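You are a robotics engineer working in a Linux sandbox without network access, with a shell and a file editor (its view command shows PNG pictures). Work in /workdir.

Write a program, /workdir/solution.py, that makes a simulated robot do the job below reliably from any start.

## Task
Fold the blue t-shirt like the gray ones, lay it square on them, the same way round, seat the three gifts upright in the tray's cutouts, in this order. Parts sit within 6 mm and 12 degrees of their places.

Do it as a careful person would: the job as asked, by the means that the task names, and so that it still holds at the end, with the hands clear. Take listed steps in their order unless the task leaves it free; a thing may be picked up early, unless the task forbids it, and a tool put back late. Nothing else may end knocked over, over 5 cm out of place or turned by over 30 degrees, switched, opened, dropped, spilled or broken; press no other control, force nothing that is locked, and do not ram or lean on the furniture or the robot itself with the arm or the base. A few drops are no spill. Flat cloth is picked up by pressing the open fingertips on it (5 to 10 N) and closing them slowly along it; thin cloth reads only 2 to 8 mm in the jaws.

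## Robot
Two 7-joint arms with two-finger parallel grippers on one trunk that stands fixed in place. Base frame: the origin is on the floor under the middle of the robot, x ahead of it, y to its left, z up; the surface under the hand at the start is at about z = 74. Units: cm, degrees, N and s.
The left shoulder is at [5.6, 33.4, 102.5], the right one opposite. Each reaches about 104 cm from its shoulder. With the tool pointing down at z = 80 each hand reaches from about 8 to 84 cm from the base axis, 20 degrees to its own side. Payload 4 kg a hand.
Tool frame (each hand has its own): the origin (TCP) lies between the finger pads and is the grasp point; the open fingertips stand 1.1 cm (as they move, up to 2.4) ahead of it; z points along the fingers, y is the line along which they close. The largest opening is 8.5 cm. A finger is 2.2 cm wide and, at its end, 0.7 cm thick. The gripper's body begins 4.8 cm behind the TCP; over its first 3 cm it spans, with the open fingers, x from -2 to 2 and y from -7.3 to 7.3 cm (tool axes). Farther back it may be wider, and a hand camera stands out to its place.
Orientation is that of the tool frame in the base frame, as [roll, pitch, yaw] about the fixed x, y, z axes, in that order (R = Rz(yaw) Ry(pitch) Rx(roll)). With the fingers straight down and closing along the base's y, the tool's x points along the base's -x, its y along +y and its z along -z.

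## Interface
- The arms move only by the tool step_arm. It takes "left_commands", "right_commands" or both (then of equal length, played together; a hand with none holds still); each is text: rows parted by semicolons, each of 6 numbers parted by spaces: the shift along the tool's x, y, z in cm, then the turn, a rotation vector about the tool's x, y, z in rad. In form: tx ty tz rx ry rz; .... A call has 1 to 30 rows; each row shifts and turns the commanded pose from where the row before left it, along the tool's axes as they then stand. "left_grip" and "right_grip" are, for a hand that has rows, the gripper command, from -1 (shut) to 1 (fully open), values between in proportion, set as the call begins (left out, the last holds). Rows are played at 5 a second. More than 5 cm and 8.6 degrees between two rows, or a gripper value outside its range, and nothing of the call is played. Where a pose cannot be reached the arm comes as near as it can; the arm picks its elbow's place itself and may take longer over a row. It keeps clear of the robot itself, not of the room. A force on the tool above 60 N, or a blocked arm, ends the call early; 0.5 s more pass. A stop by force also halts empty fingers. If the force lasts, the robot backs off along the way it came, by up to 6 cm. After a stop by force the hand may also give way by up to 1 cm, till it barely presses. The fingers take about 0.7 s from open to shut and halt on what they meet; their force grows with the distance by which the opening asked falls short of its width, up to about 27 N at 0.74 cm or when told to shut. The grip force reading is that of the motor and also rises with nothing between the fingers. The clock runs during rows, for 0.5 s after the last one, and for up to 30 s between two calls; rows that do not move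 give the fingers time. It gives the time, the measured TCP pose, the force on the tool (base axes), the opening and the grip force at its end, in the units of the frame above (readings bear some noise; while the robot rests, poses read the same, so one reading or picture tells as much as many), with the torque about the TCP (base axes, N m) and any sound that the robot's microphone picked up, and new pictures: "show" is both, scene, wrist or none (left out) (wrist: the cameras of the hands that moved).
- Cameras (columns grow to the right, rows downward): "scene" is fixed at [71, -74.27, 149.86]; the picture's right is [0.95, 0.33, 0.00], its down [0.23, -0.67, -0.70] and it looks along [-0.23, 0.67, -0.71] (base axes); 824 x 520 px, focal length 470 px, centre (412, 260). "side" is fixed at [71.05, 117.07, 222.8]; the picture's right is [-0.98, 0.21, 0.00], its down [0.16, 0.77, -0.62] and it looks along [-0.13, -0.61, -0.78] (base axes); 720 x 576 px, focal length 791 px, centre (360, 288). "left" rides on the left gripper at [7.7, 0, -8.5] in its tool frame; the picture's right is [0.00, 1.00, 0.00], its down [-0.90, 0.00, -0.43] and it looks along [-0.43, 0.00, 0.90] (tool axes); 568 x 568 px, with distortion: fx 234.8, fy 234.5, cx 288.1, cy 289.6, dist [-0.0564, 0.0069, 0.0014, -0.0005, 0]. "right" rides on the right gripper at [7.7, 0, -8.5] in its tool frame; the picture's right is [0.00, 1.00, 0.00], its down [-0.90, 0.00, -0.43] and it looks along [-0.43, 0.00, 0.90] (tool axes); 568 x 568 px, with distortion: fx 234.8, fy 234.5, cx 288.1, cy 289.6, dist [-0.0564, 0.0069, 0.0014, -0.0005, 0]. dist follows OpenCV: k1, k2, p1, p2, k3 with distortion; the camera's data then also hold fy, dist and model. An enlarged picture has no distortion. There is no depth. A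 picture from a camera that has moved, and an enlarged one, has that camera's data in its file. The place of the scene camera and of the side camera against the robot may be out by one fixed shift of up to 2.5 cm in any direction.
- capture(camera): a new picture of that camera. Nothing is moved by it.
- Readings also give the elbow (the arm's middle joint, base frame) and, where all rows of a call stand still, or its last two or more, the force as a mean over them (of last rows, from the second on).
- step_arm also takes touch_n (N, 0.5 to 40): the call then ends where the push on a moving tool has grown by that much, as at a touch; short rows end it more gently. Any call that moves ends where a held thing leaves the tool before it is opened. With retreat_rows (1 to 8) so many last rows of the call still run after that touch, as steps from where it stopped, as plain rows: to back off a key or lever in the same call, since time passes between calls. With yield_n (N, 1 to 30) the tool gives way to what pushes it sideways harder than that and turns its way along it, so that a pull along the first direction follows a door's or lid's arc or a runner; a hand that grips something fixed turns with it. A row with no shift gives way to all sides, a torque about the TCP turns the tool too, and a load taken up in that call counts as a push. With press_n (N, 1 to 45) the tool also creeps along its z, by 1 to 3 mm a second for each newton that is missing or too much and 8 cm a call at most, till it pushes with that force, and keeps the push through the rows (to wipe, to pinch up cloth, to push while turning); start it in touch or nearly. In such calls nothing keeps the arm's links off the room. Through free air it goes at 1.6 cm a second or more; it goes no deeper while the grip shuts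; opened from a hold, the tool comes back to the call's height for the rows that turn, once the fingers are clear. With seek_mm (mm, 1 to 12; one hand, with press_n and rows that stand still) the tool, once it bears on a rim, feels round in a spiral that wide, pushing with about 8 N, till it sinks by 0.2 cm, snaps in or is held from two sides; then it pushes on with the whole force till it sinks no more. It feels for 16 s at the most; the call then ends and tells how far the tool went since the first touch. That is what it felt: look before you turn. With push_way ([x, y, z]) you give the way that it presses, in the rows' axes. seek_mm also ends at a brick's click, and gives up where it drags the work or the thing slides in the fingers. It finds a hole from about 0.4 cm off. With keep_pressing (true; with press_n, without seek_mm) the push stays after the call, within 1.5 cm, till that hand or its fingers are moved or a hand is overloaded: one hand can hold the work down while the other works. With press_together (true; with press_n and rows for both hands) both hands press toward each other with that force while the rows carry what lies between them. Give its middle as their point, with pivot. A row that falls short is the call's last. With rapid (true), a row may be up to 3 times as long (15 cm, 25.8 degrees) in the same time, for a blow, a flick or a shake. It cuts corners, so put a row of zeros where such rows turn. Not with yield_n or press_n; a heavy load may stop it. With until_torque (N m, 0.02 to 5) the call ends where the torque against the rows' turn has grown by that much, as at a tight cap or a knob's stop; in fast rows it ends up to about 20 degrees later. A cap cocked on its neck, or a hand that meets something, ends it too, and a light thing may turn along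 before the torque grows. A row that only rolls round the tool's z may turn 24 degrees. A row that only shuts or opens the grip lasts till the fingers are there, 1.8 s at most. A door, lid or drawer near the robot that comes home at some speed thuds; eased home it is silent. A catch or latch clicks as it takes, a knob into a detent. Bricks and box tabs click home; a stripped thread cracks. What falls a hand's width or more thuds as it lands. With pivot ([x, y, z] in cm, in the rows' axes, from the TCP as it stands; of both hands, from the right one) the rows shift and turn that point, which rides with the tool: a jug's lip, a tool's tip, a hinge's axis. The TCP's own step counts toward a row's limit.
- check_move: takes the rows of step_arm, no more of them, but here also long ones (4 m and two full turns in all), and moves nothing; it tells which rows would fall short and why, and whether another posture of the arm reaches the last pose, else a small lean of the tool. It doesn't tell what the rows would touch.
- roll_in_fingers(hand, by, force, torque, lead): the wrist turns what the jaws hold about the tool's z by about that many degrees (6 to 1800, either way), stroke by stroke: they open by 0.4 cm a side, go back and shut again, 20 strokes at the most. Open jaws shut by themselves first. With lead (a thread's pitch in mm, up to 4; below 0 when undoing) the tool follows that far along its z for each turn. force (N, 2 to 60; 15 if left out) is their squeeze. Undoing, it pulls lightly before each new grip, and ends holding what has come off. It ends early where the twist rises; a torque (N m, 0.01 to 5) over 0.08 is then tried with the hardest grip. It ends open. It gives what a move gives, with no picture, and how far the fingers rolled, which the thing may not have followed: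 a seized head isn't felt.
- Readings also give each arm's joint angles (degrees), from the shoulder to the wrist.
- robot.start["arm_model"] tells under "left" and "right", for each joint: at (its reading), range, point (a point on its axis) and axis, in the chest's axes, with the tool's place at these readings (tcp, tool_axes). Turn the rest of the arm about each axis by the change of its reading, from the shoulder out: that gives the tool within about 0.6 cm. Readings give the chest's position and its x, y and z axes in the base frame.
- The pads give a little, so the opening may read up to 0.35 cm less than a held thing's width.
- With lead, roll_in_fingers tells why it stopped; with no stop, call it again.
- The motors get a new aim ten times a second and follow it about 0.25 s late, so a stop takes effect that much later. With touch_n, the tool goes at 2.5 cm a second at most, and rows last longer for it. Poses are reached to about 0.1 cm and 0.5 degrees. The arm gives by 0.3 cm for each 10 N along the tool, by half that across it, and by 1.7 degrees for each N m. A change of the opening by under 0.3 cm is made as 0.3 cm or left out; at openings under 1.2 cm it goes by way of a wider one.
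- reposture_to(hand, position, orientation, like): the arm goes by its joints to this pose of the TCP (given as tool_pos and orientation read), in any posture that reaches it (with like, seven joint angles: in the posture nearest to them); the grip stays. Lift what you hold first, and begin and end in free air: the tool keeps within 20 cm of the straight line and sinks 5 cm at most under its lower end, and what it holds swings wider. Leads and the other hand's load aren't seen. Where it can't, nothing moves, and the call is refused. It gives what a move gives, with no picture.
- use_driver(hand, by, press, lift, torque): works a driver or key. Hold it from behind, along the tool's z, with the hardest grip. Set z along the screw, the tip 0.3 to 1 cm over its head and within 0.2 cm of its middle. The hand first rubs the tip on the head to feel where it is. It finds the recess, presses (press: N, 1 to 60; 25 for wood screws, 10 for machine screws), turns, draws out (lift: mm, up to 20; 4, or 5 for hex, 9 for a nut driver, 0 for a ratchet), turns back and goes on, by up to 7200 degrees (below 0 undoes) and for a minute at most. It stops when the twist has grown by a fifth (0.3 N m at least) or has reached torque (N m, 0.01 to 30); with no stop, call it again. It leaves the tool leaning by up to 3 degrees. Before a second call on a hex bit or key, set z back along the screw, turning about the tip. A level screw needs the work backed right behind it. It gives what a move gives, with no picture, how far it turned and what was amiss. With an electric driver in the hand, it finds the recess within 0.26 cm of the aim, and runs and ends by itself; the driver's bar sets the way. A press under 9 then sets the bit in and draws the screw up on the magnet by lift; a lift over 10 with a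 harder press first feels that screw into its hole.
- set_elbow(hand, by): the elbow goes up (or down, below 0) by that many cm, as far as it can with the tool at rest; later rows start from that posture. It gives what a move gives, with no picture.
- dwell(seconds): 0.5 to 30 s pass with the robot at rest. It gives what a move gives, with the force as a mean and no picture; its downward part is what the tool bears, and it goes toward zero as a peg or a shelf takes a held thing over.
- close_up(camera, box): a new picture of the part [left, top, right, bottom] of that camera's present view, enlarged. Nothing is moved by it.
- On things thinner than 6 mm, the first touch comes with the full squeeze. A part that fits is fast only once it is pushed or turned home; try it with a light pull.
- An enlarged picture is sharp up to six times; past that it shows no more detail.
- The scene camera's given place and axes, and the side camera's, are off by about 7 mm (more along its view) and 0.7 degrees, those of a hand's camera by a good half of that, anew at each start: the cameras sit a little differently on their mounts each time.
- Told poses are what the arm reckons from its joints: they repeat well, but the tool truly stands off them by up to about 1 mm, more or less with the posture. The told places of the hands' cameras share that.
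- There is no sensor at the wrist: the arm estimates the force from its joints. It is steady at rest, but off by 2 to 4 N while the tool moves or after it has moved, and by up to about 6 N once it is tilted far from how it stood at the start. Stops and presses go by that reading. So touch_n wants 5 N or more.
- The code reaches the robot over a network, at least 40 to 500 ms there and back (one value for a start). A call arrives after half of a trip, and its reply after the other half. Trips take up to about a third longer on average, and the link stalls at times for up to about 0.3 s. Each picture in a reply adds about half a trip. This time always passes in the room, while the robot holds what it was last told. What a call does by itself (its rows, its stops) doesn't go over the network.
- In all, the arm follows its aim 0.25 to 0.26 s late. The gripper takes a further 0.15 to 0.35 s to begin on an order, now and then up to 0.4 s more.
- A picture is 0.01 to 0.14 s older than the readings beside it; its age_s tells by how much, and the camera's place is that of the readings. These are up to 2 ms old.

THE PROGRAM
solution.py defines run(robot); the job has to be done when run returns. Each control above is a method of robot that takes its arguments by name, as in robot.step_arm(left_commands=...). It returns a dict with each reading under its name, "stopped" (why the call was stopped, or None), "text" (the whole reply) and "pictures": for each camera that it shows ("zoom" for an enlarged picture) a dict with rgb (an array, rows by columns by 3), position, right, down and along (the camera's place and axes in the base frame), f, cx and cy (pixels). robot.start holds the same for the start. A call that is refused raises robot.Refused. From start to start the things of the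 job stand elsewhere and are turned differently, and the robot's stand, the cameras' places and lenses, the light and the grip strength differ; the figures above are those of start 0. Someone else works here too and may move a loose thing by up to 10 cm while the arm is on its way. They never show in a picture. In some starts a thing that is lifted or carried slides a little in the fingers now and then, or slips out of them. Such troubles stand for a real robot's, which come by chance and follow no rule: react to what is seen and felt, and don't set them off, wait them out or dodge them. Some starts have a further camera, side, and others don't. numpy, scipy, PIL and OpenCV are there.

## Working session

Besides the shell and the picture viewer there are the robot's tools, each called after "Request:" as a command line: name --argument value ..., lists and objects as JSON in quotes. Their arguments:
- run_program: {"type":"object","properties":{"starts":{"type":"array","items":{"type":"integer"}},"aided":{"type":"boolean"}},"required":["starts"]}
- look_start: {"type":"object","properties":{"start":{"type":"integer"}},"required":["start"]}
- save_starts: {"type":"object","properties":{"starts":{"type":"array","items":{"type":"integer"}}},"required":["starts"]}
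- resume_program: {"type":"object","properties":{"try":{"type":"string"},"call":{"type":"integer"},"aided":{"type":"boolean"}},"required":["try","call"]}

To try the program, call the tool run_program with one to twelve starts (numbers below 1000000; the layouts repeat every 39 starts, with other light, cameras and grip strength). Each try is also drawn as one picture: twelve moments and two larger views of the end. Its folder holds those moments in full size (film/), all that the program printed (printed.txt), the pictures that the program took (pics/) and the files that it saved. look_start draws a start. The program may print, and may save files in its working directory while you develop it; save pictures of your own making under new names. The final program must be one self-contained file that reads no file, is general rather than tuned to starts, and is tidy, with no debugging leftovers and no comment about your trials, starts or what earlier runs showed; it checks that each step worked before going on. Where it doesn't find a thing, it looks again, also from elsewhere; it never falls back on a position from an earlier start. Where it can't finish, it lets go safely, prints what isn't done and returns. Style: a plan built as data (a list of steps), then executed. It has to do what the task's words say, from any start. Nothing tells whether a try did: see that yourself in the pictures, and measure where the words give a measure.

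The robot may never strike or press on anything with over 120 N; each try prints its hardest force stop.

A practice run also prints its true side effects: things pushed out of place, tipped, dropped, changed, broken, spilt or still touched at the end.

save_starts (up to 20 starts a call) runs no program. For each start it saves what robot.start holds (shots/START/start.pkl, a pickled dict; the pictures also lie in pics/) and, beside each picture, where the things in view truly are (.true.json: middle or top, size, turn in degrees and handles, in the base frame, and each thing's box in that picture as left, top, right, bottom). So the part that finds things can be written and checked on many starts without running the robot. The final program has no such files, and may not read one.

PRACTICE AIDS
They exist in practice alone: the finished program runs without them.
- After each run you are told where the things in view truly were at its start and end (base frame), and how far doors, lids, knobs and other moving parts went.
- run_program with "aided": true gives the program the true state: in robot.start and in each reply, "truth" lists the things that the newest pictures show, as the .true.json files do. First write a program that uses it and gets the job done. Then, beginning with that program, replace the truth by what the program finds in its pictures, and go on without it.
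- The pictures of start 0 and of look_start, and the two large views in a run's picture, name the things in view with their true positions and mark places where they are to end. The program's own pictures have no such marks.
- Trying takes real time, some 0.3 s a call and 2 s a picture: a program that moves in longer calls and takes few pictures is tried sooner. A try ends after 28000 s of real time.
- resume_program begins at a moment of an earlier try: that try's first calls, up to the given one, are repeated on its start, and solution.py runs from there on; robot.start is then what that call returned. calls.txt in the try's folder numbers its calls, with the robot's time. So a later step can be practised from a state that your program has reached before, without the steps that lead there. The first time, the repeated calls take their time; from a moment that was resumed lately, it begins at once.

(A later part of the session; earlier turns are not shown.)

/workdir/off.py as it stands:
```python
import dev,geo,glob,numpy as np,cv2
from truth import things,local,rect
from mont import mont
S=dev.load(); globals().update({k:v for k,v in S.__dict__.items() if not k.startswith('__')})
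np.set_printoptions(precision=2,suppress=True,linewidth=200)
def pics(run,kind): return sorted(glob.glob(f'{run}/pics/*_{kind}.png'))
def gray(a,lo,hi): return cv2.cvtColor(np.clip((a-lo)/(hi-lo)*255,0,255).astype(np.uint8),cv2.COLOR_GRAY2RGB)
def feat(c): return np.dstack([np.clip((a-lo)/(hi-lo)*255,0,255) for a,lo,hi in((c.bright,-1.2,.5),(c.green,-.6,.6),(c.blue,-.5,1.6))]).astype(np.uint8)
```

```bash
cd /workdir; cat src/g_fold.py src/i_plan.py
```

```text
# ---------------------------------------------------------------- spreading the shirt

HANG_HEIGHT = TABLE + 46.0
FINGER_ROOM = 3.2           # a pinch keeps this far from the tray, the board and the gifts


def inner_points(job):
    return job.shirt.chart.xy[ndimage.binary_erosion(job.shirt.mask, job.shirt.chart.disc(1.5))]


def clear_point(job, xy, farthest=3.5):
    """This point of the shirt or, where that leaves the fingers no room, the nearest one that does; else None."""
    points = np.vstack([xy, inner_points(job)])
    gaps = np.where(job.room.clearance(points) >= FINGER_ROOM, np.linalg.norm(points - xy, axis=1), np.inf)
    return points[gaps.argmin()] if gaps.min() <= farthest else None


def corner_spot(job, corner):
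    xy = clear_point(job, corner.inside(1.8))
    return None if xy is None else Spot(xy, bearing(corner.inward) + 90)


def either_way(first, second):
    return [{"left": first, "right": second}, {"left": second, "right": first}]


def hang_up(job, poses, longest, hover):
    """Pinches two points and holds the shirt up by them, taut, above the near end of the work place."""
    job.cloth.pinch(poses, job.shirt.middle, hover=hover)
    line = Line(job.cloth)
    above = np.minimum((line.middle[:2] + job.shirt.middle) / 2, [56, 90])
    line.carry([line.middle + [0, 0, 6], at(above, HANG_HEIGHT - 8)], step=4.5)
    line.carry([at((above + job.work.to_base([8, 0])) / 2, HANG_HEIGHT + 3), at(job.work.to_base([8, 0]), HANG_HEIGHT)],
               heading=job.work.angle, step=4.5)
    line.stretch(longest)
    return line


def hang_by_hem(job, hem, left_corner=None):
    first, second, frame = hem
    spots = [Spot(clear_point(job, corner.xy + 1.6 * unit(frame.origin - corner.xy) + 0.9 * way(frame.angle), np.inf),
                  frame.angle, care=0.5) for corner in (first, second)]
    choices = either_way(*spots)
    if left_corner is not None:
        choices = [min(choices, key=lambda choice: dist(choice["left"].xy, left_corner))]
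    else:
        choices = [choice for choice in choices if choice["left"].xy[1] > choice["right"].xy[1] - 10]
    turn = job.work.angle - wrap(bearing(choices[0]["left"].xy - choices[0]["right"].xy) - 90)
    return hang_up(job, job.cloth.plan_pinch(choices, turn=turn if len(choices) == 1 else 0.0), SHIRT_WIDTH + 2, 7.0)


def lay_flat(job, line):
    """Draws the hanging shirt out over the work place, collar first."""
    end = SHIRT_LENGTH - 2.0
    line.carry([at(job.work.to_base([u, 0]), TABLE + z)
                for u, z in ((-4, 45), (-4, 42), (14.5, 21), (end - 5.5, 5), (end, 1.3))], step=3.5)
    job.cloth.release(HANDS)


def lay_sideways(job, line):
    """Puts the hem down across the work place, so that the hands can swap corners; returns the right hand's corner."""
    towards = -1.0 if job.work.origin[1] > 0 else 1.0
    line.carry([at(job.work.to_base([20, -11 * towards]), HANG_HEIGHT - 1)], heading=job.work.angle + 90 * towards)
    line.carry([at(job.work.to_base([20, v * towards]), TABLE + z) for v, z in ((-6, 30), (0, 12), (9, 4), (13, 1.5))])
    corner = job.cloth.tip("right")[:2]
    job.cloth.release(HANDS)
    return corner


def shake_out(job, corners):
    """Hangs the shirt up by two corners and lays it down again; returns where these have come to lie."""
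    choices = [choice for choice in either_way(*(corner_spot(job, corner) for corner in corners))
               if choice["left"].xy[1] > choice["right"].xy[1] - 6]
    poses = job.cloth.plan_pinch(choices)
    if max(np.linalg.norm(pose.lean) for pose in poses.values()) > 37:
        raise OutOfReach("the corners are out of reach")
    line = hang_up(job, poses, 52.0, 14.0)
    line.carry([at(job.work.to_base([u, 0]), TABLE + z) for u, z in ((0, 42), (10, 26), (30, 10))])
    line.carry([at(job.work.to_base([41, 0]), TABLE + 2.5)], half=min(line.half, 15.0))
    places = [job.cloth.tip(hand)[:2] for hand in HANDS]
    job.cloth.release(HANDS)
    return places


def fetch(job, corners):
    """Lifts the shirt clear by one point, a corner if it can, and draws it out across the work place."""
    z = TABLE + 0.1
    if corners:
        spot = corner_spot(job, min(sharpest(corners), key=lambda corner: dist(corner.xy, job.work.origin)))
    else:
        spot = Spot(clear_point(job, job.work.origin, 99.0), 0.0, care=0.0)
    if spot.xy is None:
        points, back = inner_points(job), job.tray.to_base(np.subtract(PILE_MIDDLE, (8, 0)))
        spot, z = Spot(points[np.linalg.norm(points - back, axis=1).argmin()], job.tray.angle), PILE_TOP + 0.2
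    hand = "left" if spot.xy[1] > job.work.origin[1] else "right"
    job.park([other(hand)])
    poses = job.cloth.plan_pinch([{hand: spot}], z)
    job.cloth.pinch(poses, job.shirt.middle, hover=14.0)
    above = np.minimum(job.shirt.middle, [52, 90])
    points = [job.cloth.tip(hand) + [0, 0, 8], at(above, TABLE + 45), at(above, TABLE + 60)]
    points += [at(job.work.to_base([u, v * SIDE[hand]]), TABLE + z)
               for u, v, z in ((8, 8, 60), (1, -12, 55), (3, -11, 46), (24, 0, 22), (45, 11, 2))]
    job.cloth.carry({hand: [(point, poses[hand].yaw) for point in points]}, step=4.5)
    job.cloth.release([hand])


def sharpest(corners):
    ranked = sorted(corners, key=lambda corner: -corner.sharpness)
    return ranked[:2] + [corner for corner in ranked[2:] if corner.sharpness > 63]


def pick_corners(corners, laid):
    """The two sharp corners farthest apart; or, after a pair was tried, the corner that hung lowest and its opposite."""
    if laid is None:
        return max(combinations(sharpest(corners), 2), key=lambda pair: dist(pair[0].xy, pair[1].xy))
    across = way(bearing(laid[0] - laid[1]) + 90)
    new = max(corners, key=lambda corner: abs((corner.xy - laid[0]) @ across) + 0.1 * corner.sharpness)
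    far = max(laid, key=lambda place: dist(place, new.xy))
    return new, min((corner for corner in corners if corner is not new),
                    key=lambda corner: dist(corner.xy, far) - 0.03 * corner.sharpness)


def spread_shirt(job):
    """Brings the shirt flat and face down into the work place, collar towards the robot."""
    laid = left_corner = None
    hem_tries, two_handed = 0, True
    for _ in range(18):
        shirt = job.look_at_shirt()
        flat, face_up = shirt.flat(1.4 + 0.3 * hem_tries), shirt.print_area > 5
        if flat and not face_up and abs(wrap(flat[0].angle - job.work.angle)) < 20 and dist(flat[0].origin, job.work.origin) < 7:
            job.shirt_frame, job.shirt_length = flat
            return
        corners = [corner for corner in shirt.corners if corner_spot(job, corner)]
        hems = [hem for hem in shirt.hems() if two_handed and hem[0] in corners and hem[1] in corners]
        in_line = hems and abs(wrap(hems[0][2].angle + 180 - job.work.angle)) < 20
        in_middle = job.room.clearance(shirt.middle) > 0 and shirt.middle[1] > job.tray.origin[1]
        try:
            if in_line and face_up and shirt.area > 1150:
                left_corner, hem_tries = lay_sideways(job, hang_by_hem(job, hems[0])), 0
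            elif hems and hem_tries < 3:
                hem_tries += 1
                lay_flat(job, hang_by_hem(job, hems[0], left_corner))
                laid = left_corner = None
            elif two_handed and in_middle and len(corners) > 1:
                hem_tries, left_corner = 0, None
                laid = shake_out(job, pick_corners(corners, laid))
            else:
                hem_tries, left_corner, laid = 0, None, None
                fetch(job, corners)
            job.shirt_xy, two_handed = job.work.to_base([21, 0]), True
        except Trouble as trouble:
            print(f"spreading the shirt: {trouble}")
            put_shirt_down(job)
            laid = left_corner = None
            two_handed = not isinstance(trouble, OutOfReach)
    raise Trouble("the shirt does not lie flat")


def put_shirt_down(job):
    """Lowers whatever cloth the hands still hold onto the work place and lets go."""
    arms = job.arms
    holding = [hand for hand in HANDS if HELD_WIDTH < arms.width(hand) < 1.5]
    high = any(job.cloth.tip(hand)[2] > TABLE + 12 for hand in holding)
    if high and len(holding) == 1:
        hand = holding[0]
        job.park([other(hand)])
        points = [at(job.work.to_base([u, v * SIDE[hand]]), TABLE + z)
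                  for u, v, z in ((10, 6, 58), (1, -12, 55), (3, -11, 46), (24, 0, 22), (45, 11, 2))]
        arms.move(arms.routes({hand: [(point, arms.aim[hand].yaw) for point in points]}, PINCH_AHEAD))
    elif high:
        arms.move(arms.routes({hand: [(at(job.work.to_base([u, 10 * SIDE[hand]]), TABLE + z), 0.0)
                                      for u, z in ((5, 45), (38, 3))] for hand in HANDS}, PINCH_AHEAD))
    job.cloth.release(HANDS)


# ---------------------------------------------------------------- folding the shirt

HALF_FOLDED = 8.1           # the flaps stay shut where they meet, and the bundle spreads a little on the pile
FOLD_TAKES = 0.8            # a fold comes to lie this much farther in than midway between pinch and release


def refit(job, what, allowed, *shape):
    """Looks at the shirt and checks it against the shape that it should have by now."""
    shirt = job.look_at_shirt(TABLE + 0.8)
    job.shirt_frame, miss = shirt.fit(job.shirt_frame, *shape)
    if miss > allowed:
        raise Trouble(f"{what} is off by {miss:.1f} cm")


def sleeve_spot(job, side):
    """The outermost point of the sleeve that leaves the fingers room, in the shirt's frame."""
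    chart, frame = job.shirt.chart, job.shirt_frame
    xy = chart.xy[ndimage.binary_erosion(job.shirt.mask, chart.disc(2.6))]
    u, v = frame.to_local(xy).T
    merit = side * v - 0.25 * np.abs(u - 12.5) - 3 * np.maximum(FINGER_ROOM + 0.2 - job.room.clearance(xy), 0)
    return xy[np.argmax(np.where((u > 7) & (u < 20), merit, -np.inf))]


def hem_spot(job, side):
    """A point just inside the hem's corner."""
    uv = job.shirt_frame.to_local(job.shirt.ring) * [1, side]
    corner = uv[np.argmax(uv.sum(1))]
    return clear_point(job, job.shirt_frame.to_base((corner - [1.6, 0.7]) * [1, side]), np.inf)


def fold_side(job, hand):
    """Folds the sleeve and the side that lie towards this hand in over the back."""
    side, frame, cloth = SIDE[hand], job.shirt_frame, job.cloth
    sleeve, hem = Spot(sleeve_spot(job, side), frame.angle + 90, 0.8), Spot(hem_spot(job, side), frame.angle + 90, 0.2)
    sleeve_goal, hem_goal = (
        at(frame.to_base(frame.to_local(spot.xy) * [1, -1] + [0, 2 * side * (HALF_FOLDED + FOLD_TAKES)]), TABLE + z)
        for spot, z in ((sleeve, 2.4 if hand == "left" else 1.6), (hem, 1.6)))
    poses = {}
    with suppress(OutOfReach):
        poses = cloth.plan_pinch(either_way(sleeve, hem))
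    at_sleeve = min(poses, key=lambda each: dist(poses[each].p[:2], sleeve.xy), default=None)
    if (poses and abs(wrap(poses[at_sleeve].yaw - frame.angle, 180)) < 20
            and max(np.linalg.norm(pose.lean) for pose in poses.values()) < 33):
        cloth.pinch(poses, job.shirt.middle)
        cloth.fold({at_sleeve: sleeve_goal, other(at_sleeve): hem_goal}, 0.62)
    else:
        for goal in (sleeve_goal, hem_goal):
            if goal is hem_goal:
                job.look_at_shirt(TABLE + 0.8)
            spot = sleeve if goal is sleeve_goal else Spot(hem_spot(job, side), hem.across, hem.care)
            job.park([other(hand)])
            cloth.pinch(cloth.plan_pinch([{hand: spot}]), job.shirt.middle)
            cloth.fold({hand: goal}, 0.62)
    refit(job, f"the {hand} fold", 3.6, job.shirt_length, HALF_FOLDED, HALF_FOLDED if hand == "left" else UNFOLDED)


def end_spots(job, inset, **style):
    """A spot for each hand near the corners of the folded shirt's far end."""
    frame = job.shirt_frame
    u, v = frame.to_local(job.shirt.ring).T
    edges = dict(zip(("right", "left"), np.percentile(v[u > u.max() - 6], [6, 94])))
    spots = {}
    for hand in HANDS:
        across = edges[hand] - SIDE[hand] * 2.1
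        end = u[np.abs(v - across) < 0.7].max()
        spots[hand] = Spot(frame.to_base([end - inset, across]), frame.angle + 180, care=0.35, **style)
    return spots


def fold_hem_up(job):
    """Folds the lower part up over the back, to the length of the gray shirts."""
    frame = job.shirt_frame = job.shirt.fit(job.shirt_frame, job.shirt_length, HALF_FOLDED, HALF_FOLDED, upto=26)[0]
    cloth, length = job.cloth, PILE_SIZE[0]
    cloth.pinch(cloth.plan_pinch([end_spots(job, 1.4)]), job.shirt.middle, 4.0, thickness=0.2)
    held = {hand: frame.to_local(cloth.tip(hand)[:2]) for hand in HANDS}
    astray = np.mean([v for _, v in held.values()])
    cloth.fold({hand: at(frame.to_base([2 * (length + 0.3) - u, v - astray]), TABLE + 2.8)
                for hand, (u, v) in held.items()}, 0.72)
    refit(job, "the cross fold", 3.2, length, HALF_FOLDED + 0.5, HALF_FOLDED + 0.5)


def locate_pile(job):
    hand = job.hover(job.tray.origin, 110)
    view = job.eyes.view(hand)
    job.tray = find_tray([view])
    job.pile = find_pile(job.eyes.zoom_on(hand, job.tray.origin, 22), job.tray)


def stack_shirt(job):
    """Takes the folded shirt by its fold, so that it turns face up, and lays it on the pile, collar first."""
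    locate_pile(job)
    frame, pile, cloth = job.shirt_frame, job.pile, job.cloth
    turn = wrap(pile.angle - frame.angle)
    cloth.pinch(cloth.plan_pinch([end_spots(job, 1.5, scoop=6)], TABLE + 0.3, turn), job.shirt.middle, 5.0,
                thickness=0.5)
    held = {hand: frame.to_local(cloth.tip(hand)[:2]) + [0, 0.2 * SIDE[hand]] for hand in HANDS}
    yaws = {hand: job.arms.aim[hand].yaw for hand in HANDS}
    clear = PILE_TOP + 4.0
    cloth.carry({hand: [(at(frame.to_base([u * along, v]), z + u * up), yaws[hand])
                        for along, up, z in ((0.9, 0.3, TABLE + 1), (0.55, 0.8, TABLE + 2), (0.4, 1, clear))]
                 for hand, (u, v) in held.items()}, step=3.5)
    collar, drag = PILE_SIZE[0] / 2 + 1.3, 2.0
    Line(cloth).carry([at(pile.to_base([collar + drag, 0]), clear + np.mean([u for u, _ in held.values()]))],
                      frame.angle + turn, step=3.5)
    cloth.carry({hand: [(at(pile.to_base([collar + drag * up - u * along, v]), PILE_TOP + 1.6 + u * up), yaws[hand] + turn)
                        for along, up in ((0, 1), (0.35, 0.72), (0.7, 0.36), (0.9, 0.12), (1, 0))]
                 for hand, (u, v) in held.items()}, step=2.5)
    cloth.release(HANDS, 5.0)
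    job.shirt_xy = pile.origin


def square_shirt(job):
    """Checks that the shirt lies face up with its edges over those of the pile."""
    shirt = job.look_at_shirt(PILE_TOP + 1.0)
    uv = job.pile.to_local(shirt.ring)
    beyond = np.concatenate([uv.max(0), -uv.min(0)]) - np.tile(PILE_SIZE, 2) / 2
    if beyond.max() > 2.0 or beyond.min() < -2.6 or shirt.print_area < 5:
        raise Trouble("the shirt does not lie square on the pile")
# ---------------------------------------------------------------- the plan

@dataclass
class Step:
    """Each action checks its own outcome; after trouble the plan goes back to the step `redo`, or tries this one again."""
    name: str
    action: Callable
    args: tuple = ()
    redo: str = ""
    tries: int = 4


SPREAD = "spread the shirt out face down"
PLAN = [
    Step("look over the table", survey),
    Step(SPREAD, spread_shirt, tries=2),
    Step("fold the shirt's right side in", fold_side, ("right",), SPREAD),
    Step("fold the shirt's left side in", fold_side, ("left",), SPREAD),
    Step("fold the shirt's hem up", fold_hem_up, (), SPREAD),
    Step("lay the shirt on the pile", stack_shirt, (), SPREAD),
    Step("square the shirt with the pile", square_shirt, (), SPREAD),
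    Step("find the gifts", locate_gifts),
    Step("calibrate the left camera", calibrate, ("left",), "find the gifts"),
    Step("bring the tin", bring_gift, ("tin",), tries=6),
    Step("calibrate the right camera", calibrate, ("right",), "bring the tin"),
    Step("seat the tin", seat_gift, ("tin",), "bring the tin", 6),
    Step("bring the purse", bring_gift, ("purse",), tries=6),
    Step("seat the purse", seat_gift, ("purse",), "bring the purse", 6),
    Step("bring the brush", bring_gift, ("brush",), tries=6),
    Step("stand the brush up", stand_brush_up, (), "bring the brush"),
    Step("seat the brush", seat_gift, ("brush",), "bring the brush", 6),
    Step("take the hands away", Job.park),
]


def empty_hands(job):
    """Puts down whatever the hands hold, lets go and lifts them clear."""
    arms = job.arms
    for hand in HANDS:
        if arms.width(hand) > 2.0 and arms.reading[hand + "_gripper_force"] > 8:
            start = arms.aim[hand]
            arms.move({hand: start.raised(TABLE + 0.5 - start.point(PINCH_AHEAD)[2])}, step=0.4, touch_n=6)
            let_go(job, hand, arms.width(hand))
    put_shirt_down(job)


def run(robot):
    job = Job(robot)
    names, failures, index = [step.name for step in PLAN], Counter(), 0
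    while index < len(PLAN):
        step = PLAN[index]
        try:
            step.action(job, *step.args)
            index += 1
        except (Trouble, robot.Refused) as trouble:
            print(f"{step.name}: {trouble}")
            with suppress(Trouble, robot.Refused):
                empty_hands(job)
            failures[step.name] += 1
            if failures[step.name] >= step.tries:
                with suppress(Trouble, robot.Refused):
                    job.park()
                print("Not done: " + "; ".join(names[index:]))
                return
            index = names.index(step.redo or step.name)
    print("The shirt lies folded on the pile and the three gifts are seated.")
```

```bash
cd /workdir; cat src/h_gifts.py src/d_things.py
```

```text
# ---------------------------------------------------------------- seating the gifts

SIGHT_DISTANCE = 23.0       # from the same distance straight above, a camera errs by the same shift everywhere
GRIP_DEPTH = 1.0            # the fingers hold no more of a gift than stands out of its cutout
ABOVE_BOARD = TABLE + 1.45
TRAY_FLOOR = TABLE + 0.4
ON_THE_RIM = 0.75           # a gift that stops higher than this above its seat has not entered the cutout
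ABOVE_PILE = TABLE + 15.0


def sight(job, hand, point, swing=0.0):
    """A close view with the hand's camera straight above the point."""
    heading = outward(hand, point)
    poses = [Pose(point + [0, 0, SIGHT_DISTANCE], heading + swing, lean * way(heading)) for lean in range(0, 31, 3)]
    poses = [pose.shifted(-pose.R @ CAMERA_PLACE) for pose in poses]
    poses = [pose for pose in poses if within_reach(hand, pose)]
    if not poses:
        raise OutOfReach("a place is out of the camera's reach")
    job.reach(hand, poses[0])
    return job.eyes.zoom(hand, [point + at(8 * way(angle), 0) for angle in range(0, 360, 30)])


def see_gift(job, gift, hand=None):
    """Measures the gift from close by, after a search if it is not where it was; returns the hand that looked."""
    ruled_out = []
    for attempt in range(7):
        searched = gift.frame is None
        try:
            if searched:
                find_gift(job.overviews(attempt), gift, job.tray, ruled_out, everywhere=attempt > 1)
            looker = hand or ("left" if gift.frame.origin[1] > job.relay[1] + 8 else "right")
            for _ in range(3):
                before = gift.frame.origin
                measure_gift(sight(job, looker, at(before, TABLE + gift.height)), gift)
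                if dist(before, gift.frame.origin) < 1.0:
                    return looker
        except Trouble:
            if searched and gift.frame:
                ruled_out.append(gift.frame.origin)
            gift.frame = hand = None
    raise Trouble(f"the {gift.name} is nowhere to be seen")


def locate_gifts(job):
    """Finds the gifts, and a free place within both arms' reach where one hand can leave them to the other."""
    views = job.find_tray()
    job.room = Room(views, job.tray)
    places = [np.array([x, y], float) for x in range(40, 57, 2) for y in range(-14, 23, 2)]
    places = [xy for xy in places if all(within_reach(hand, Pose(at(xy, TABLE + 10))) for hand in HANDS)]
    job.relay = max(places, key=lambda xy: min(job.room.clearance(xy), 15) - 0.1 * dist(xy, (48, 0)))
    for gift in job.gifts.values():
        gift.frame = None
        with suppress(NotInView):
            find_gift(views, gift, job.tray)
        see_gift(job, gift)


def calibrate(job, hand):
    """Finds how far the hand's camera sits off its told place, by looking at the tin from two opposite sides."""
    tin, places, axes = job.gifts["tin"], [], []
    point = at(tin.frame.origin, TABLE + tin.height)
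    for swing in (-90, 90):
        measure_gift(sight(job, hand, point, swing), tin)
        places.append(tin.frame.origin)
        axes.append(job.arms.pose(hand).R[:2, :2])
    shift = np.linalg.solve(axes[0] - axes[1], places[1] - places[0])
    if np.linalg.norm(shift) > 1.4:
        raise Trouble("the tin has moved between two looks")
    job.eyes.shift[hand] += at(shift, 0) @ CAMERA_AXES


def grasp_pose(xy, z, yaw, lean, span):
    """The pose in which jaws shut on that span reach down to height z, leaning about the line along which they close."""
    return Pose(at(xy, z + 1.1 * math.sin(math.radians(abs(lean)))), yaw, lean * way(yaw), tips_ahead(span))


def detour(job, start, end):
    """The corners by which a low path from one place to another keeps clear of the pile."""
    def effort(corners):
        points = [job.tray.to_local(start), *corners, job.tray.to_local(end)]
        legs = list(zip(points, points[1:]))
        return sum(dist(a, b) * (1 + 20 * in_box(np.linspace(a, b, 40), PILE_MIDDLE, np.add(PILE_SIZE, 10)).mean()) + 1
                   for a, b in legs)
    corners = [(u, v) for u in (13.0, -24.0) for v in (17.0, -17.0)]
    best = min((route for count in range(3) for route in permutations(corners, count)), key=effort)
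    return [job.tray.to_base(corner) for corner in best]


def check_hold(job, hand, gift, span):
    if abs(job.arms.width(hand) + 0.15 - span) > 0.75:
        raise Trouble(f"the {hand} hand does not hold the {gift.name}")


def take(job, hand, gift, pose, span):
    arms = job.arms
    arms.settle(hand, [pose.raised(7.0), pose.raised(3.0)], min(span + 2.6, FULL_OPENING))
    if arms.move({hand: pose}, step=0.5, touch_n=7):
        arms.move({hand: arms.aim[hand].raised(0.4)})
    arms.grip({hand: 0.0})
    check_hold(job, hand, gift, span)


def carry(job, hand, goal, z):
    """Takes what the hand holds round the pile to above the goal, with the TCP at height z."""
    start = job.arms.aim[hand]
    corners = detour(job, start.p[:2], goal.p[:2])
    route = [Pose(at(start.p, z), start.yaw, start.lean)] + [Pose(at(xy, z), goal.yaw, goal.lean) for xy in corners]
    job.arms.go({hand: route + [Pose(at(goal.p, z), goal.yaw, goal.lean)]}, step=3.0)


def let_go(job, hand, span):
    """Opens the jaws a little, and takes the hand straight up."""
    arms = job.arms
    arms.grip({hand: min(span + 1.4, FULL_OPENING)})
    start = arms.aim[hand]
    rise = arms.routes({hand: [(at(start.p, max(ABOVE_PILE, start.p[2] + 5)), start.yaw)]})
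    arms.go({hand: [start.raised(1.5), start.raised(4.0)] + rise[hand]})


def set_down(job, hand, gift, pose, span, highest):
    """Lowers the gift till it stands on the table, which it meets at most that far above the pose."""
    job.arms.go({hand: pose.raised(highest + 0.5)}, step=2.0)
    check_hold(job, hand, gift, span)
    job.arms.move({hand: pose.raised(-0.6)}, step=0.25, touch_n=6)
    let_go(job, hand, span)


def askew(job, gift, angle):
    """How far that heading is from the one in which the right hand wants the gift."""
    return abs(wrap(angle - outward("right", job.relay), gift.period if gift.upright else 360))


def plan_relay(job, hand, gift):
    """The poses to take the gift and to put it down at the relay place, and the span that the jaws shut on."""
    frame, offers = gift.frame, []
    pile = job.tray.to_base(PILE_MIDDLE + along_ring(rectangle(*np.add(PILE_SIZE, 4)), 0.5))
    others = cKDTree(np.vstack([pile] + [each.outline() for each in job.gifts.values() if each is not gift and each.frame]))
    here, there = outward(hand, frame.origin), outward(hand, job.relay)
    for swing in range(0, 360, 15 if gift.length == gift.width else 90):
        yaw, span = here + wrap(frame.angle + swing - here), gift.length if swing % 180 else gift.width
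        fingers = [(u, side * (span / 2 + v)) for u in (-1.1, 0, 1.1) for v in np.arange(0.5, 2.6, 0.5) for side in (1, -1)]
        room = others.query(Frame(frame.origin, yaw).to_base(fingers))[0].min()
        cost = 10 * max(1.2 - room, 0) + (span - gift.width) + 0.01 * abs(yaw - here)
        if abs(yaw - here) <= MOST_YAW:
            offers += [(cost + 0.01 * abs(turn) + 0.1 * askew(job, gift, frame.angle + there + turn - yaw) + 0.2 * abs(lean),
                        yaw, there + turn, lean, span) for turn in range(-120, 121, 10) for lean in range(-24, 25, 6)]
    for _, yaw, last_yaw, lean, span in sorted(offers):
        first = grasp_pose(frame.origin, ABOVE_BOARD, yaw, lean, span)
        last = grasp_pose(job.relay, TABLE + 0.3, last_yaw, lean, span)
        if within_reach(hand, first.raised(6)) and within_reach(hand, last.raised(7)):
            return first, last, span
    raise Trouble(f"the {gift.name} is out of reach")


def ready(job, gift):
    """Whether the gift lies on the bare table, near the relay place and turned to suit the right hand."""
    xy = gift.frame.origin
    return (job.room.clearance(xy) > 7 and within_reach("right", Pose(at(xy, TABLE + 12)))
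            and dist(xy, job.relay) < (12 if gift.upright else 4) and askew(job, gift, gift.frame.angle) < (95 if gift.upright else 25))


def bring_gift(job, name):
    """Puts the gift down flat at the relay place."""
    gift = job.gifts[name]
    for _ in range(4):
        hand = see_gift(job, gift)
        if ready(job, gift):
            return
        first, last, span = plan_relay(job, hand, gift)
        take(job, hand, gift, first, span)
        carry(job, hand, last, first.p[2] + 5.0)
        gift.frame = Frame(job.relay, gift.frame.angle + last.yaw - first.yaw)
        set_down(job, hand, gift, last, span, 2.0)
    raise Trouble(f"the {name} does not lie where it should")


def stand_brush_up(job):
    """Takes a brush that lies on its side by its ends and rolls it onto its bristles."""
    brush, hand = job.gifts["brush"], "right"
    for _ in range(3):
        if brush.upright:
            return
        heading, ahead = outward(hand, brush.frame.origin), tips_ahead(brush.length) - 0.6
        top = heading + wrap(brush.frame.angle - 90 - heading)
        first = Pose(at(brush.frame.to_base([0, -0.6]), TABLE + 1.6), top, -28 * way(top), ahead)
        last = Pose(at(brush.frame.origin, TABLE + 2.0), top, 58 * way(top), ahead)
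        take(job, hand, brush, first, brush.length)
        job.arms.go({hand: [first.raised(4.0), last.raised(4.0)]})
        set_down(job, hand, brush, last, brush.length, 0.6)
        bring_gift(job, brush.name)
    raise Trouble("the brush does not stand upright")


def see_cutout(job, gift):
    """The cutout's frame, from close by."""
    place = Frame(job.tray.to_base(CUTOUT_MIDDLES[gift.name]), job.tray.angle)
    for _ in range(3):
        try:
            found = measure_cutout(sight(job, "right", at(place.origin, INSERT_TOP)), place)
        except NotInView:
            job.find_tray()
            place = Frame(job.tray.to_base(CUTOUT_MIDDLES[gift.name]), job.tray.angle)
            continue
        if dist(found.origin, place.origin) < 1.2:
            return found
        place = found
    raise Trouble(f"the {gift.name}'s cutout is not in view")


def plan_seating(job, gift, cutout):
    """The poses to take the gift and to seat it, with the least lean that the reach allows."""
    here, there = (outward("right", frame.origin) for frame in (gift.frame, cutout))
    yaws = here + wrap(gift.frame.angle - here, gift.period), there + wrap(cutout.angle - there)
    for lean in sorted(range(-24, 25, 3), key=abs):
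        first, last = (grasp_pose(frame.origin, floor + gift.height - GRIP_DEPTH, yaw, lean, gift.width)
                       for frame, floor, yaw in zip((gift.frame, cutout), (TABLE, TRAY_FLOOR), yaws))
        if within_reach("right", first.raised(5)) and within_reach("right", last.raised(4)):
            return first, last
    raise Trouble(f"the {gift.name}'s cutout is out of reach")


def height_of_top(job, hand, pose):
    """How far above this pose the shut fingertips meet something."""
    arms = job.arms
    arms.go({hand: [pose.raised(7.0)] * 3 + [pose.raised(1.6)]}, {hand: 0.0})
    arms.move({hand: pose.raised(-0.7)}, step=0.25, touch_n=7)
    met = arms.pose(hand).p[2] - pose.p[2]
    arms.go({hand: [pose.raised(2.0), pose.raised(9.0)]})
    return met


def check_seat(job, hand, gift, pose):
    """Sees that the gift lies in the insert where this pose has left it, and feels that it stands on the tray's floor."""
    cutout = gift.frame
    view = sight(job, hand, at(cutout.origin, TRAY_FLOOR + gift.height))
    measure_gift(view, gift)
    if dist(gift.frame.origin, cutout.origin) > 1.5 or not gift.upright or not within_insert(view, gift):
        raise Trouble(f"the {gift.name} is not in its cutout")
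    top = pose.point(tips_ahead(gift.width)) + at(gift.frame.origin - cutout.origin, GRIP_DEPTH)
    if height_of_top(job, hand, Pose(top, pose.yaw, pose.lean, tips_ahead(0.0))) > 0.4:
        raise Trouble(f"the {gift.name} sits askew")


def seat_gift(job, name):
    """Lowers the gift into its cutout, feeling for it if need be, and checks that it sits there."""
    gift, arms, hand = job.gifts[name], job.arms, "right"
    cutout = see_cutout(job, gift)
    if see_gift(job, gift) != hand or not (gift.upright and ready(job, gift)):
        raise Trouble(f"the {name} has been moved")
    first, last = plan_seating(job, gift, cutout)
    take(job, hand, gift, first, gift.width)
    carry(job, hand, last, last.p[2] + 4.2)
    gift.frame = cutout
    arms.settle(hand, [last.raised(INSERT_TOP - TRAY_FLOOR + 0.6)])
    check_hold(job, hand, gift, gift.width)

    def still_to_go():
        return arms.pose(hand).p[2] - last.p[2]

    arms.move({hand: last.raised(-0.3)}, step=0.25, touch_n=6)
    if still_to_go() > 0.25:
        feel = {"seek_mm": 6} if still_to_go() > ON_THE_RIM else {}
        arms.play({hand: [arms.aim[hand]] * 4}, press_n=9, push_way=(-arms.aim[hand].R[2]).tolist(), **feel)
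    if still_to_go() > ON_THE_RIM:
        carry(job, hand, first, last.p[2] + 4.2)
        gift.frame = Frame(first.p[:2], first.yaw)
        set_down(job, hand, gift, first, gift.width, 1.0)
        raise Trouble(f"the {name} does not go into its cutout")
    let_go(job, hand, gift.width)
    check_seat(job, hand, gift, last)
# ---------------------------------------------------------------- seeing the gifts and their cutouts

BRUSH_SIZES = (7.0, 2.9), (6.75, 2.65)      # seen from above: upright, and lying on its side


@dataclass
class Gift:
    name: str
    length: float
    width: float
    height: float
    period: float           # a turn by this much leaves it looking the same
    frame: Frame = None     # where it was last seen: heading to the purse's flap, or with a lying brush's top on the right
    upright: bool = True

    def outline(self):
        if self.length == self.width:
            return self.frame.to_base([self.width / 2 * way(angle) for angle in range(0, 360, 10)])
        return self.frame.to_base(along_ring(rectangle(self.length, self.width), 0.3))


def all_gifts():
    return {gift.name: gift for gift in (Gift("tin", 5.2, 5.2, 2.6, 1.0), Gift("purse", 6.6, 4.6, 2.2, 360.0),
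                                         Gift("brush", 7.0, 3.0, 2.7, 180.0))}


def find_tin(chart, allowed):
    """The frame at the centre of a circle of the tin's size that is greener than all round it, even where it glares."""
    green, cells = greenness(chart), chart.around(4.0)
    radii, score = np.linalg.norm(cells, axis=-1), np.where(allowed, 1.0, 0.0)
    for angle in range(0, 360, 60):
        lid, beside = ((cells @ way(angle) > 0.8 * radii) & (np.abs(radii - radius) < 0.4) for radius in (2.3, 3.4))
        contrast = np.float32(lid / lid.sum() - beside / beside.sum())
        score = np.minimum(score, cv2.filter2D(np.clip(green, 0.0, 0.3), -1, contrast))
    if score.max() < 0.035:
        raise NotInView("the tin is not in view")
    middle = chart.xy[np.unravel_index(score.argmax(), score.shape)]
    rays, radii = np.array([way(angle) for angle in range(0, 360, 6)]), np.arange(2.2, 3.3, 0.02)
    for _ in range(2):
        drop = np.gradient(chart.sample(green, middle + radii[:, None, None] * rays), axis=0)
        rim = middle + radii[ndimage.gaussian_filter1d(drop, 2, axis=0).argmin(0), None] * rays
        middle = optimize.least_squares(lambda x: np.linalg.norm(rim - x[:2], axis=1) - x[2], [*middle, 2.6],
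                                        loss="cauchy", f_scale=0.05).x[:2]
    return Frame(middle, 0.0)


def find_purse(chart, allowed):
    """The frame of the red box of the purse's size, heading to its bright button."""
    solid = chart.opened(ndimage.binary_fill_holes(chart.closed(chart.opened(purse_red(chart), 0.15), 1.0)), 1.2)
    boxes = [(tight_box(chart.outline(patch, 0.1)), patch) for patch in chart.patches(solid & allowed, 12)]
    boxes = [(abs(length - 6.6) + abs(width - 4.6), frame, patch) for (frame, length, width), patch in boxes]
    miss, frame, patch = min(boxes, key=lambda box: box[0], default=(np.inf, None, None))
    if miss > 4.0:
        raise NotInView("the purse is not in view")
    inner = ndimage.binary_erosion(patch, chart.disc(2.0))
    button = chart.xy[inner][ndimage.gaussian_filter(chart.bright, 0.25 * chart.scale)[inner].argmax()]
    return Frame(frame.origin, frame.angle + (180 if frame.to_local(button)[0] < 0 else 0))


def find_brush(chart, allowed, angles, least=0.06):
    """The frame of the brown or black rectangle of the brush's size that has sharp edges all round."""
    brown = (np.abs(chart.green) < 0.3) & ((chart.blue < 0.4) | (chart.bright + 0.7 * chart.blue < -0.4))
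    allowed = allowed & ndimage.binary_erosion(chart.closed(brown, 0.7) & chart.seen, chart.disc(1.8))
    slopes = np.array([np.gradient(layer) for layer in (chart.bright, chart.blue)]) * chart.scale
    cells = chart.around(4.6)
    blur, best = max(0.2, 1.3 / chart.scale), (0.0, None)
    for angle, size in product(angles, BRUSH_SIZES):
        score = allowed.astype(np.float32)
        for normal, half, run in ((angle, size[0] / 2, 1.1), (angle + 90, size[1] / 2, 3.0)):
            edges = np.minimum(np.hypot(*np.tensordot(way(normal), slopes, (0, 1))), 0.3 / blur).astype(np.float32)
            u, v = np.moveaxis(Frame(np.zeros(2), normal).to_local(cells), -1, 0)
            for side, end in rectangle(2 * half, run):
                piece = np.abs(v - end) < run / 2
                line, band = (np.exp(-((u - side) / spread) ** 2) * piece for spread in (blur, 3 * blur))
                kernel = (line / line.sum() - 0.7 * band / band.sum()) * blur
                score *= np.maximum(cv2.filter2D(edges, -1, kernel.astype(np.float32)), 0) ** (1 / 8)
        cell = np.unravel_index(score.argmax(), score.shape)
        best = max(best, (score[cell], Frame(chart.xy[cell], angle)), key=lambda entry: entry[0])
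    if best[0] < least:
        raise NotInView("the brush is not in view")
    return best[1]


FIND_BY_COLOUR = {"tin": find_tin, "purse": find_purse}


def find_gift(views, gift, tray, ruled_out=(), everywhere=False):
    """Where the gift lies on the table, roughly; the pile's print and the empty cutouts would mislead."""
    chart = Chart(views, TABLE + gift.height + 0.4, (22, -55 if everywhere else -25), (86, 78), 5)
    uv = tray.to_local(chart.xy)
    light = chart.opened((chart.bright > -0.8) & (np.abs(chart.green) < 0.28) & chart.seen, 3)
    table = chart.closed(chart.patches(light, 0)[0], 9)
    for place in ruled_out:
        table &= np.linalg.norm(chart.xy - place, axis=-1) > 3
    if gift.name == "brush":
        dull = ndimage.gaussian_filter(chart.bright + 2 * chart.green, 0.5 * chart.scale) < -0.35
        misleading = (CUTOUT_MIDDLES["brush"], (4.0, 3.0)) if everywhere else ((0, 0), np.add(TRAY_SIZE, 2))
        gift.frame = find_brush(chart, table & dull & ~in_box(uv, *misleading), range(0, 180, 9), 0.03)
    else:
        gift.frame = FIND_BY_COLOUR[gift.name](chart, table & ~in_box(uv, PILE_MIDDLE, (16.0, 17.0)))


def measure_gift(view, gift):
    """Measures the gift in a view from straight above it."""
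    middle = gift.frame.origin
    chart = Chart([view], TABLE + gift.height, middle - 8, middle + 8, 14)
    if gift.name != "brush":
        gift.frame = FIND_BY_COLOUR[gift.name](chart, chart.seen)
        return
    near = np.linalg.norm(chart.xy - middle, axis=-1) < 4
    frame = find_brush(chart, near, find_brush(chart, near, range(0, 180, 6)).angle + np.arange(-4, 5))
    uv = frame.to_local(chart.xy)
    left, right = (np.median(chart.bright[in_box(uv, (0, v), (5.0, 0.7))]) for v in (0.75, -0.75))
    gift.upright = abs(left - right) < 0.4
    gift.frame = Frame(frame.origin, frame.angle + (180 if right < left else 0))


def within_insert(view, gift):
    """Whether the insert's light face shows all round the gift."""
    chart = Chart([view], INSERT_TOP, gift.frame.origin - 7, gift.frame.origin + 7, 6)
    ring = gift.frame.to_base(along_ring(rectangle(gift.length + 1.6, gift.width + 1.6), 0.3))
    return np.mean(chart.sample(chart.blue, ring) > NEUTRAL) > 0.6


def measure_cutout(view, place):
    """The frame of the patch at this place that is darker than the insert."""
    chart = Chart([view], INSERT_TOP, place.origin - 7, place.origin + 7, 16)
    uv = place.to_local(chart.xy)
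    light = np.percentile(chart.bright[in_box(uv, (0, 0), (10.0, 9.0))], 85)
    darker = ndimage.binary_fill_holes(chart.bright < light - 0.33)
    for patch in chart.patches(chart.opened(darker, 0.4), 12):
        frame, length, width = tight_box(chart.outline(patch, 0.1))
        if dist(frame.origin, place.origin) < 3 and length < 9.5:
            if length - width < 1:
                return Frame(chart.xy[patch].mean(0), place.angle)
            return Frame(frame.origin, place.angle + wrap(frame.angle - place.angle, 180))
    raise NotInView("a cutout is not in view")
```

```bash
cd /workdir; cat fin.py sides.py brief.py looks.py drawing.py
```

```text
"""final shirt outline in the true pile frame"""
import re,sys
from off import *
from scipy.spatial.transform import Rotation as Rot
def final(r,which=-1):
    txt=open(r+'/log.txt').read(); s=int(r.split('start')[1]); T=things(s)['folded gray t-shirt']
    pile=Frame(np.array(T['centre'][:2]),T['yaw']+90)
    sec=[x for x in re.split(r'^== ',txt,flags=re.M) if x.startswith('square')][which]
    lay=[x for x in re.split(r'^== ',txt,flags=re.M) if x.startswith('lay the shirt')][which]
    pic=re.findall(r"close_up .*'camera': '(left|right)'.* pic (\S+)",sec)[-1]
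    w=wood_colour(geo.load(r+'/pics/'+re.search(r"capture .*'"+pic[0]+r"'.* pic (\S+)",txt)[1]))
    sh=np.array(re.findall("'"+pic[0]+r"': array\(\[(.*?)\]\)",txt)[-1].split(','),float)
    v=View(geo.load(r+'/pics/'+pic[1]),w,sh); shirt=Shirt([v],79.8); uv=pile.to_local(shirt.ring)
    tips=[]
    for h in 'lr':
        m=[m for m in re.finditer(r'^    '+h+r' \[(.*?)\] \[(.*?)\] F\[.*?\] w(\S+)/',lay,re.M) if float(m[3])<1.5][-1]
        tips.append(pile.to_local((np.array(m[1].split(','),float)+2.4*Rot.from_euler('xyz',np.array(m[2].split(','),float),degrees=True).as_matrix()[:,2])[:2]))
    p2=re.findall(r"close_up .*'camera': '(left|right)'.* pic (\S+)",lay)[0]
    v2=View(geo.load(r+'/pics/'+p2[1]),w,sh); tr=things(s)['gift tray']; fp=find_pile(v2,Frame(np.array(tr['centre'][:2]),tr['yaw']+90))
    return v,shirt,pile,uv,np.array(tips),pile.to_local(fp.origin)
def draw(v,pile,uv,tips,ppc=12):
    g=(np.arange(32*ppc)+.5)/ppc-16; U,V=np.meshgrid(-g,-g,indexing='ij'); xy=pile.to_base(np.stack([U,V],-1))
    im=cv2.remap(v.rgb,v.project(np.concatenate([xy,np.full((*U.shape,1),79.8)],-1)).astype(np.float32),None,cv2.INTER_LINEAR)
    P=lambda q:(int((16-q[1])*ppc),int((16-q[0])*ppc))
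    cv2.rectangle(im,P((11.45,9.45)),P((-11.45,-9.45)),(255,255,0),1)
    for t in tips: cv2.drawMarker(im,P(t),(255,0,0),cv2.MARKER_CROSS,9,1)
    return im[:,:,::-1]
if __name__=='__main__':
    ims=[];lab=[]
    for r in sorted(glob.glob(sys.argv[1])):
      n=len(re.findall('^== square',open(r+'/log.txt').read(),re.M))
      for k in range(n):
        v,shirt,pile,uv,tips,fp=final(r,k); u,w=uv.T
        side=(u>-9)&(u<6); back=(np.abs(w)<6.5)&(u<0)
        print(r[-4:],f'u {u.min():.1f}({np.median(u[back]):.1f})..{u.max():.1f}  v {w.min():.1f}({np.median(w[side&(w<0)]):.1f})..{w.max():.1f}({np.median(w[side&(w>0)]):.1f}) area {shirt.area:.0f} tips',tips.ravel().round(1),'pile err',fp.round(1))
        ims.append(draw(v,pile,uv,tips)); lab.append(r[-4:])
    cv2.imwrite('v/a.png',mont(ims,min(len(ims),4 if len(ims)>6 else 3),384,lab))
"""side folds: pinch, release and the resulting fold line in a collar-true frame"""
import re,sys
from off import *
from scipy.spatial.transform import Rotation as Rot
from scipy.spatial import cKDTree
from scipy import optimize
def tip(m): return np.array(m[2].split(','),float)+2.4*Rot.from_euler('xyz',np.array(m[3].split(','),float),degrees=True).as_matrix()[:,2]
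def part_fit(shirt,start,L,keep):
    tree=cKDTree(shirt_outline(L)); ring=shirt.ring[keep(*start.to_local(shirt.ring).T)]
    fr=lambda x:Frame(start.origin+x[:2],start.angle+x[2])
    x=optimize.minimize(lambda x:np.log1p((tree.query(fr(x).to_local(ring))[0]/.7)**2).mean(),np.zeros(3),method='Nelder-Mead',options={'initial_simplex':np.vstack([np.zeros(3),np.diag([1.,1.,2.])])}).x
    return fr(x)
def collar(shirt,f):
    c=[f.to_local(k.xy) for k in shirt.corners]; c=[p for p in c if p[0]<3 and abs(p[1])<9]
    return ' '.join(f'{p[1]:.1f}' for p in sorted(c,key=lambda p:p[1]))
for r in sorted(glob.glob(sys.argv[1])):
    txt=open(r+'/log.txt').read(); W={}
    for h in HANDS: W[h]=wood_colour(geo.load(r+'/pics/'+re.search(r"capture .*'"+h+r"'.* pic (\S+)",txt)[1]))
    def look(m): return Shirt([View(geo.load(r+'/pics/'+m[2]),W[m[1]])],74.6)
    pics=list(re.finditer(r"close_up .*'camera': '(left|right)'.* pic (\S+)",txt))
    f=None
    for m in re.finditer(r">> fold_side (left|right)",txt):
        nxt=re.search(r'^(>> |== )',txt[m.end():],re.M); end=m.end()+(nxt.start() if nxt else 10**9)
        after=[p for p in pics if m.end()<p.start()<end]; before=[p for p in pics if p.start()<m.start()][-1]
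        if not after: continue
        side=SIDE[m[1]]; a,b=look(before),look(after[-1])
        if m[1]=='right':
            fl=a.flat(9)
            if not fl: continue
            f,L=fl
        if f is None: continue
        rows=list(re.finditer(r'^    ([lr]) \[(.*?)\] \[(.*?)\] F\[.*?\] w(\S+)/(\S+)',txt[m.end():end],re.M)); held={}; moves=[]
        for x in rows:
            if float(x[4])<1.5 and float(x[4])>.05: held.setdefault(x[1],[]).append(tip(x))
            elif x[1] in held: p=held.pop(x[1]); moves.append((f.to_local(p[0][:2])*[1,side],f.to_local(p[-1][:2])*[1,side]))
        moves.sort(key=lambda t:t[0][0]); c0=collar(a,f)
        g=part_fit(b,f,L,(lambda u,v:(v>-4.5)&~((u<21)&(v>11))) if side<0 else (lambda u,v:np.abs(v)<5)) if side<0 else f
        u,v=(g.to_local(b.ring)*[1,side]).T
        print(r[-4:],m[1][0],len(after),' '.join(f'({p[0]:.0f},{p[1]:.1f})>{q[1]:.1f} mid {(p[1]+q[1])/2:.1f}' for p,q in moves),'| line',' '.join(f'{v[np.abs(u-k)<.5].max():.1f}' for k in (4,8,12,20,30,38)),'| moved',f.to_local(g.origin).round(1),round(g.angle-f.angle,1),'| collar',c0,'>',collar(b,g))
        f=g
import sys,re
def brief(path,a=0,b=999):
    txt=open(path).read()
    for m in re.finditer(r'^#(\d+) (\w+) (.*?)(?=^#\d+ |\Z)',txt,re.S|re.M):
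        n=int(m[1])
        if not a<=n<=b: continue
        body=m[3]; head=body.split('\n')[0]
        o=f'#{n} '+(m[2][:5] if m[2]!='step_arm' else '')+' '+re.sub(r' T=.*?( |$)',' ',head)[:40 if 'pic' in head else 16]
        for h in re.finditer(r'^    ([lr]) \[(.*?)\] \[(.*?)\] F\[(.*?)\] w(\S+) J',body,re.M):
            p=[round(float(x),1) for x in h[2].split(',')]; f=[round(float(x)) for x in h[4].split(',')]
            o+=f' {h[1]}{p}F{f}w{h[5]}'.replace(', ',',')
        for l in body.split('\n')[1:]:
            if l.startswith('    !'): o+=' '+l.strip()[:150]
            elif l and not l.startswith('  '): o+='\n   '+l[:110]
        print(o)
if __name__=='__main__': brief(sys.argv[1]+'/log.txt',*map(int,sys.argv[2:]))
import sys,glob,cv2
from mont import mont
def sheet(runs,out,cols=8,w=240,first=0):
    ims=[];lab=[]
    for r in runs:
        fs=sorted(glob.glob(f'{r}/look*.png'))[first:]
        for f in fs: ims.append(cv2.imread(f)); lab.append(r.split('start')[1]+' '+f.split('look')[1][:-4][:14])
    cv2.imwrite(out,mont(ims,cols,w,lab))
if __name__=='__main__': sheet([f'runs/{sys.argv[2]}_start{s}' for s in sys.argv[3:]],f'v/{sys.argv[1]}.png')
import numpy as np,cv2
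def ortho_view(v,mid,half,ppc,z=74.4):
    n=int(2*half*ppc); g=(np.arange(n)+.5)/ppc-half
    X=np.stack(np.broadcast_arrays(mid[0]+g[:,None],mid[1]+g[None,:],np.float64(z)),-1)
    return cv2.remap(v.rgb,v.project(X).astype(np.float32),None,cv2.INTER_LINEAR)
def px(p,mid,half,ppc): return (int((p[1]-mid[1]+half)*ppc),int((p[0]-mid[0]+half)*ppc))
def draw_shirt(sh,v,half=28,ppc=8,marks=(),z=74.4):
    im=ortho_view(v,sh.middle,half,ppc,z); P=lambda p:px(p,sh.middle,half,ppc)
    for p in sh.ring[::2]: cv2.circle(im,P(p),0,(255,255,255),1)
    for k in sh.corners:
        cv2.circle(im,P(k.xy),3,(255,0,0),1); cv2.putText(im,str(int(k.sharpness)),P(k.xy-2*k.inward),0,.4,(0,0,0),1)
    for m in marks: cv2.drawMarker(im,P(m),(255,255,0),cv2.MARKER_CROSS,9,1)
    return im
```

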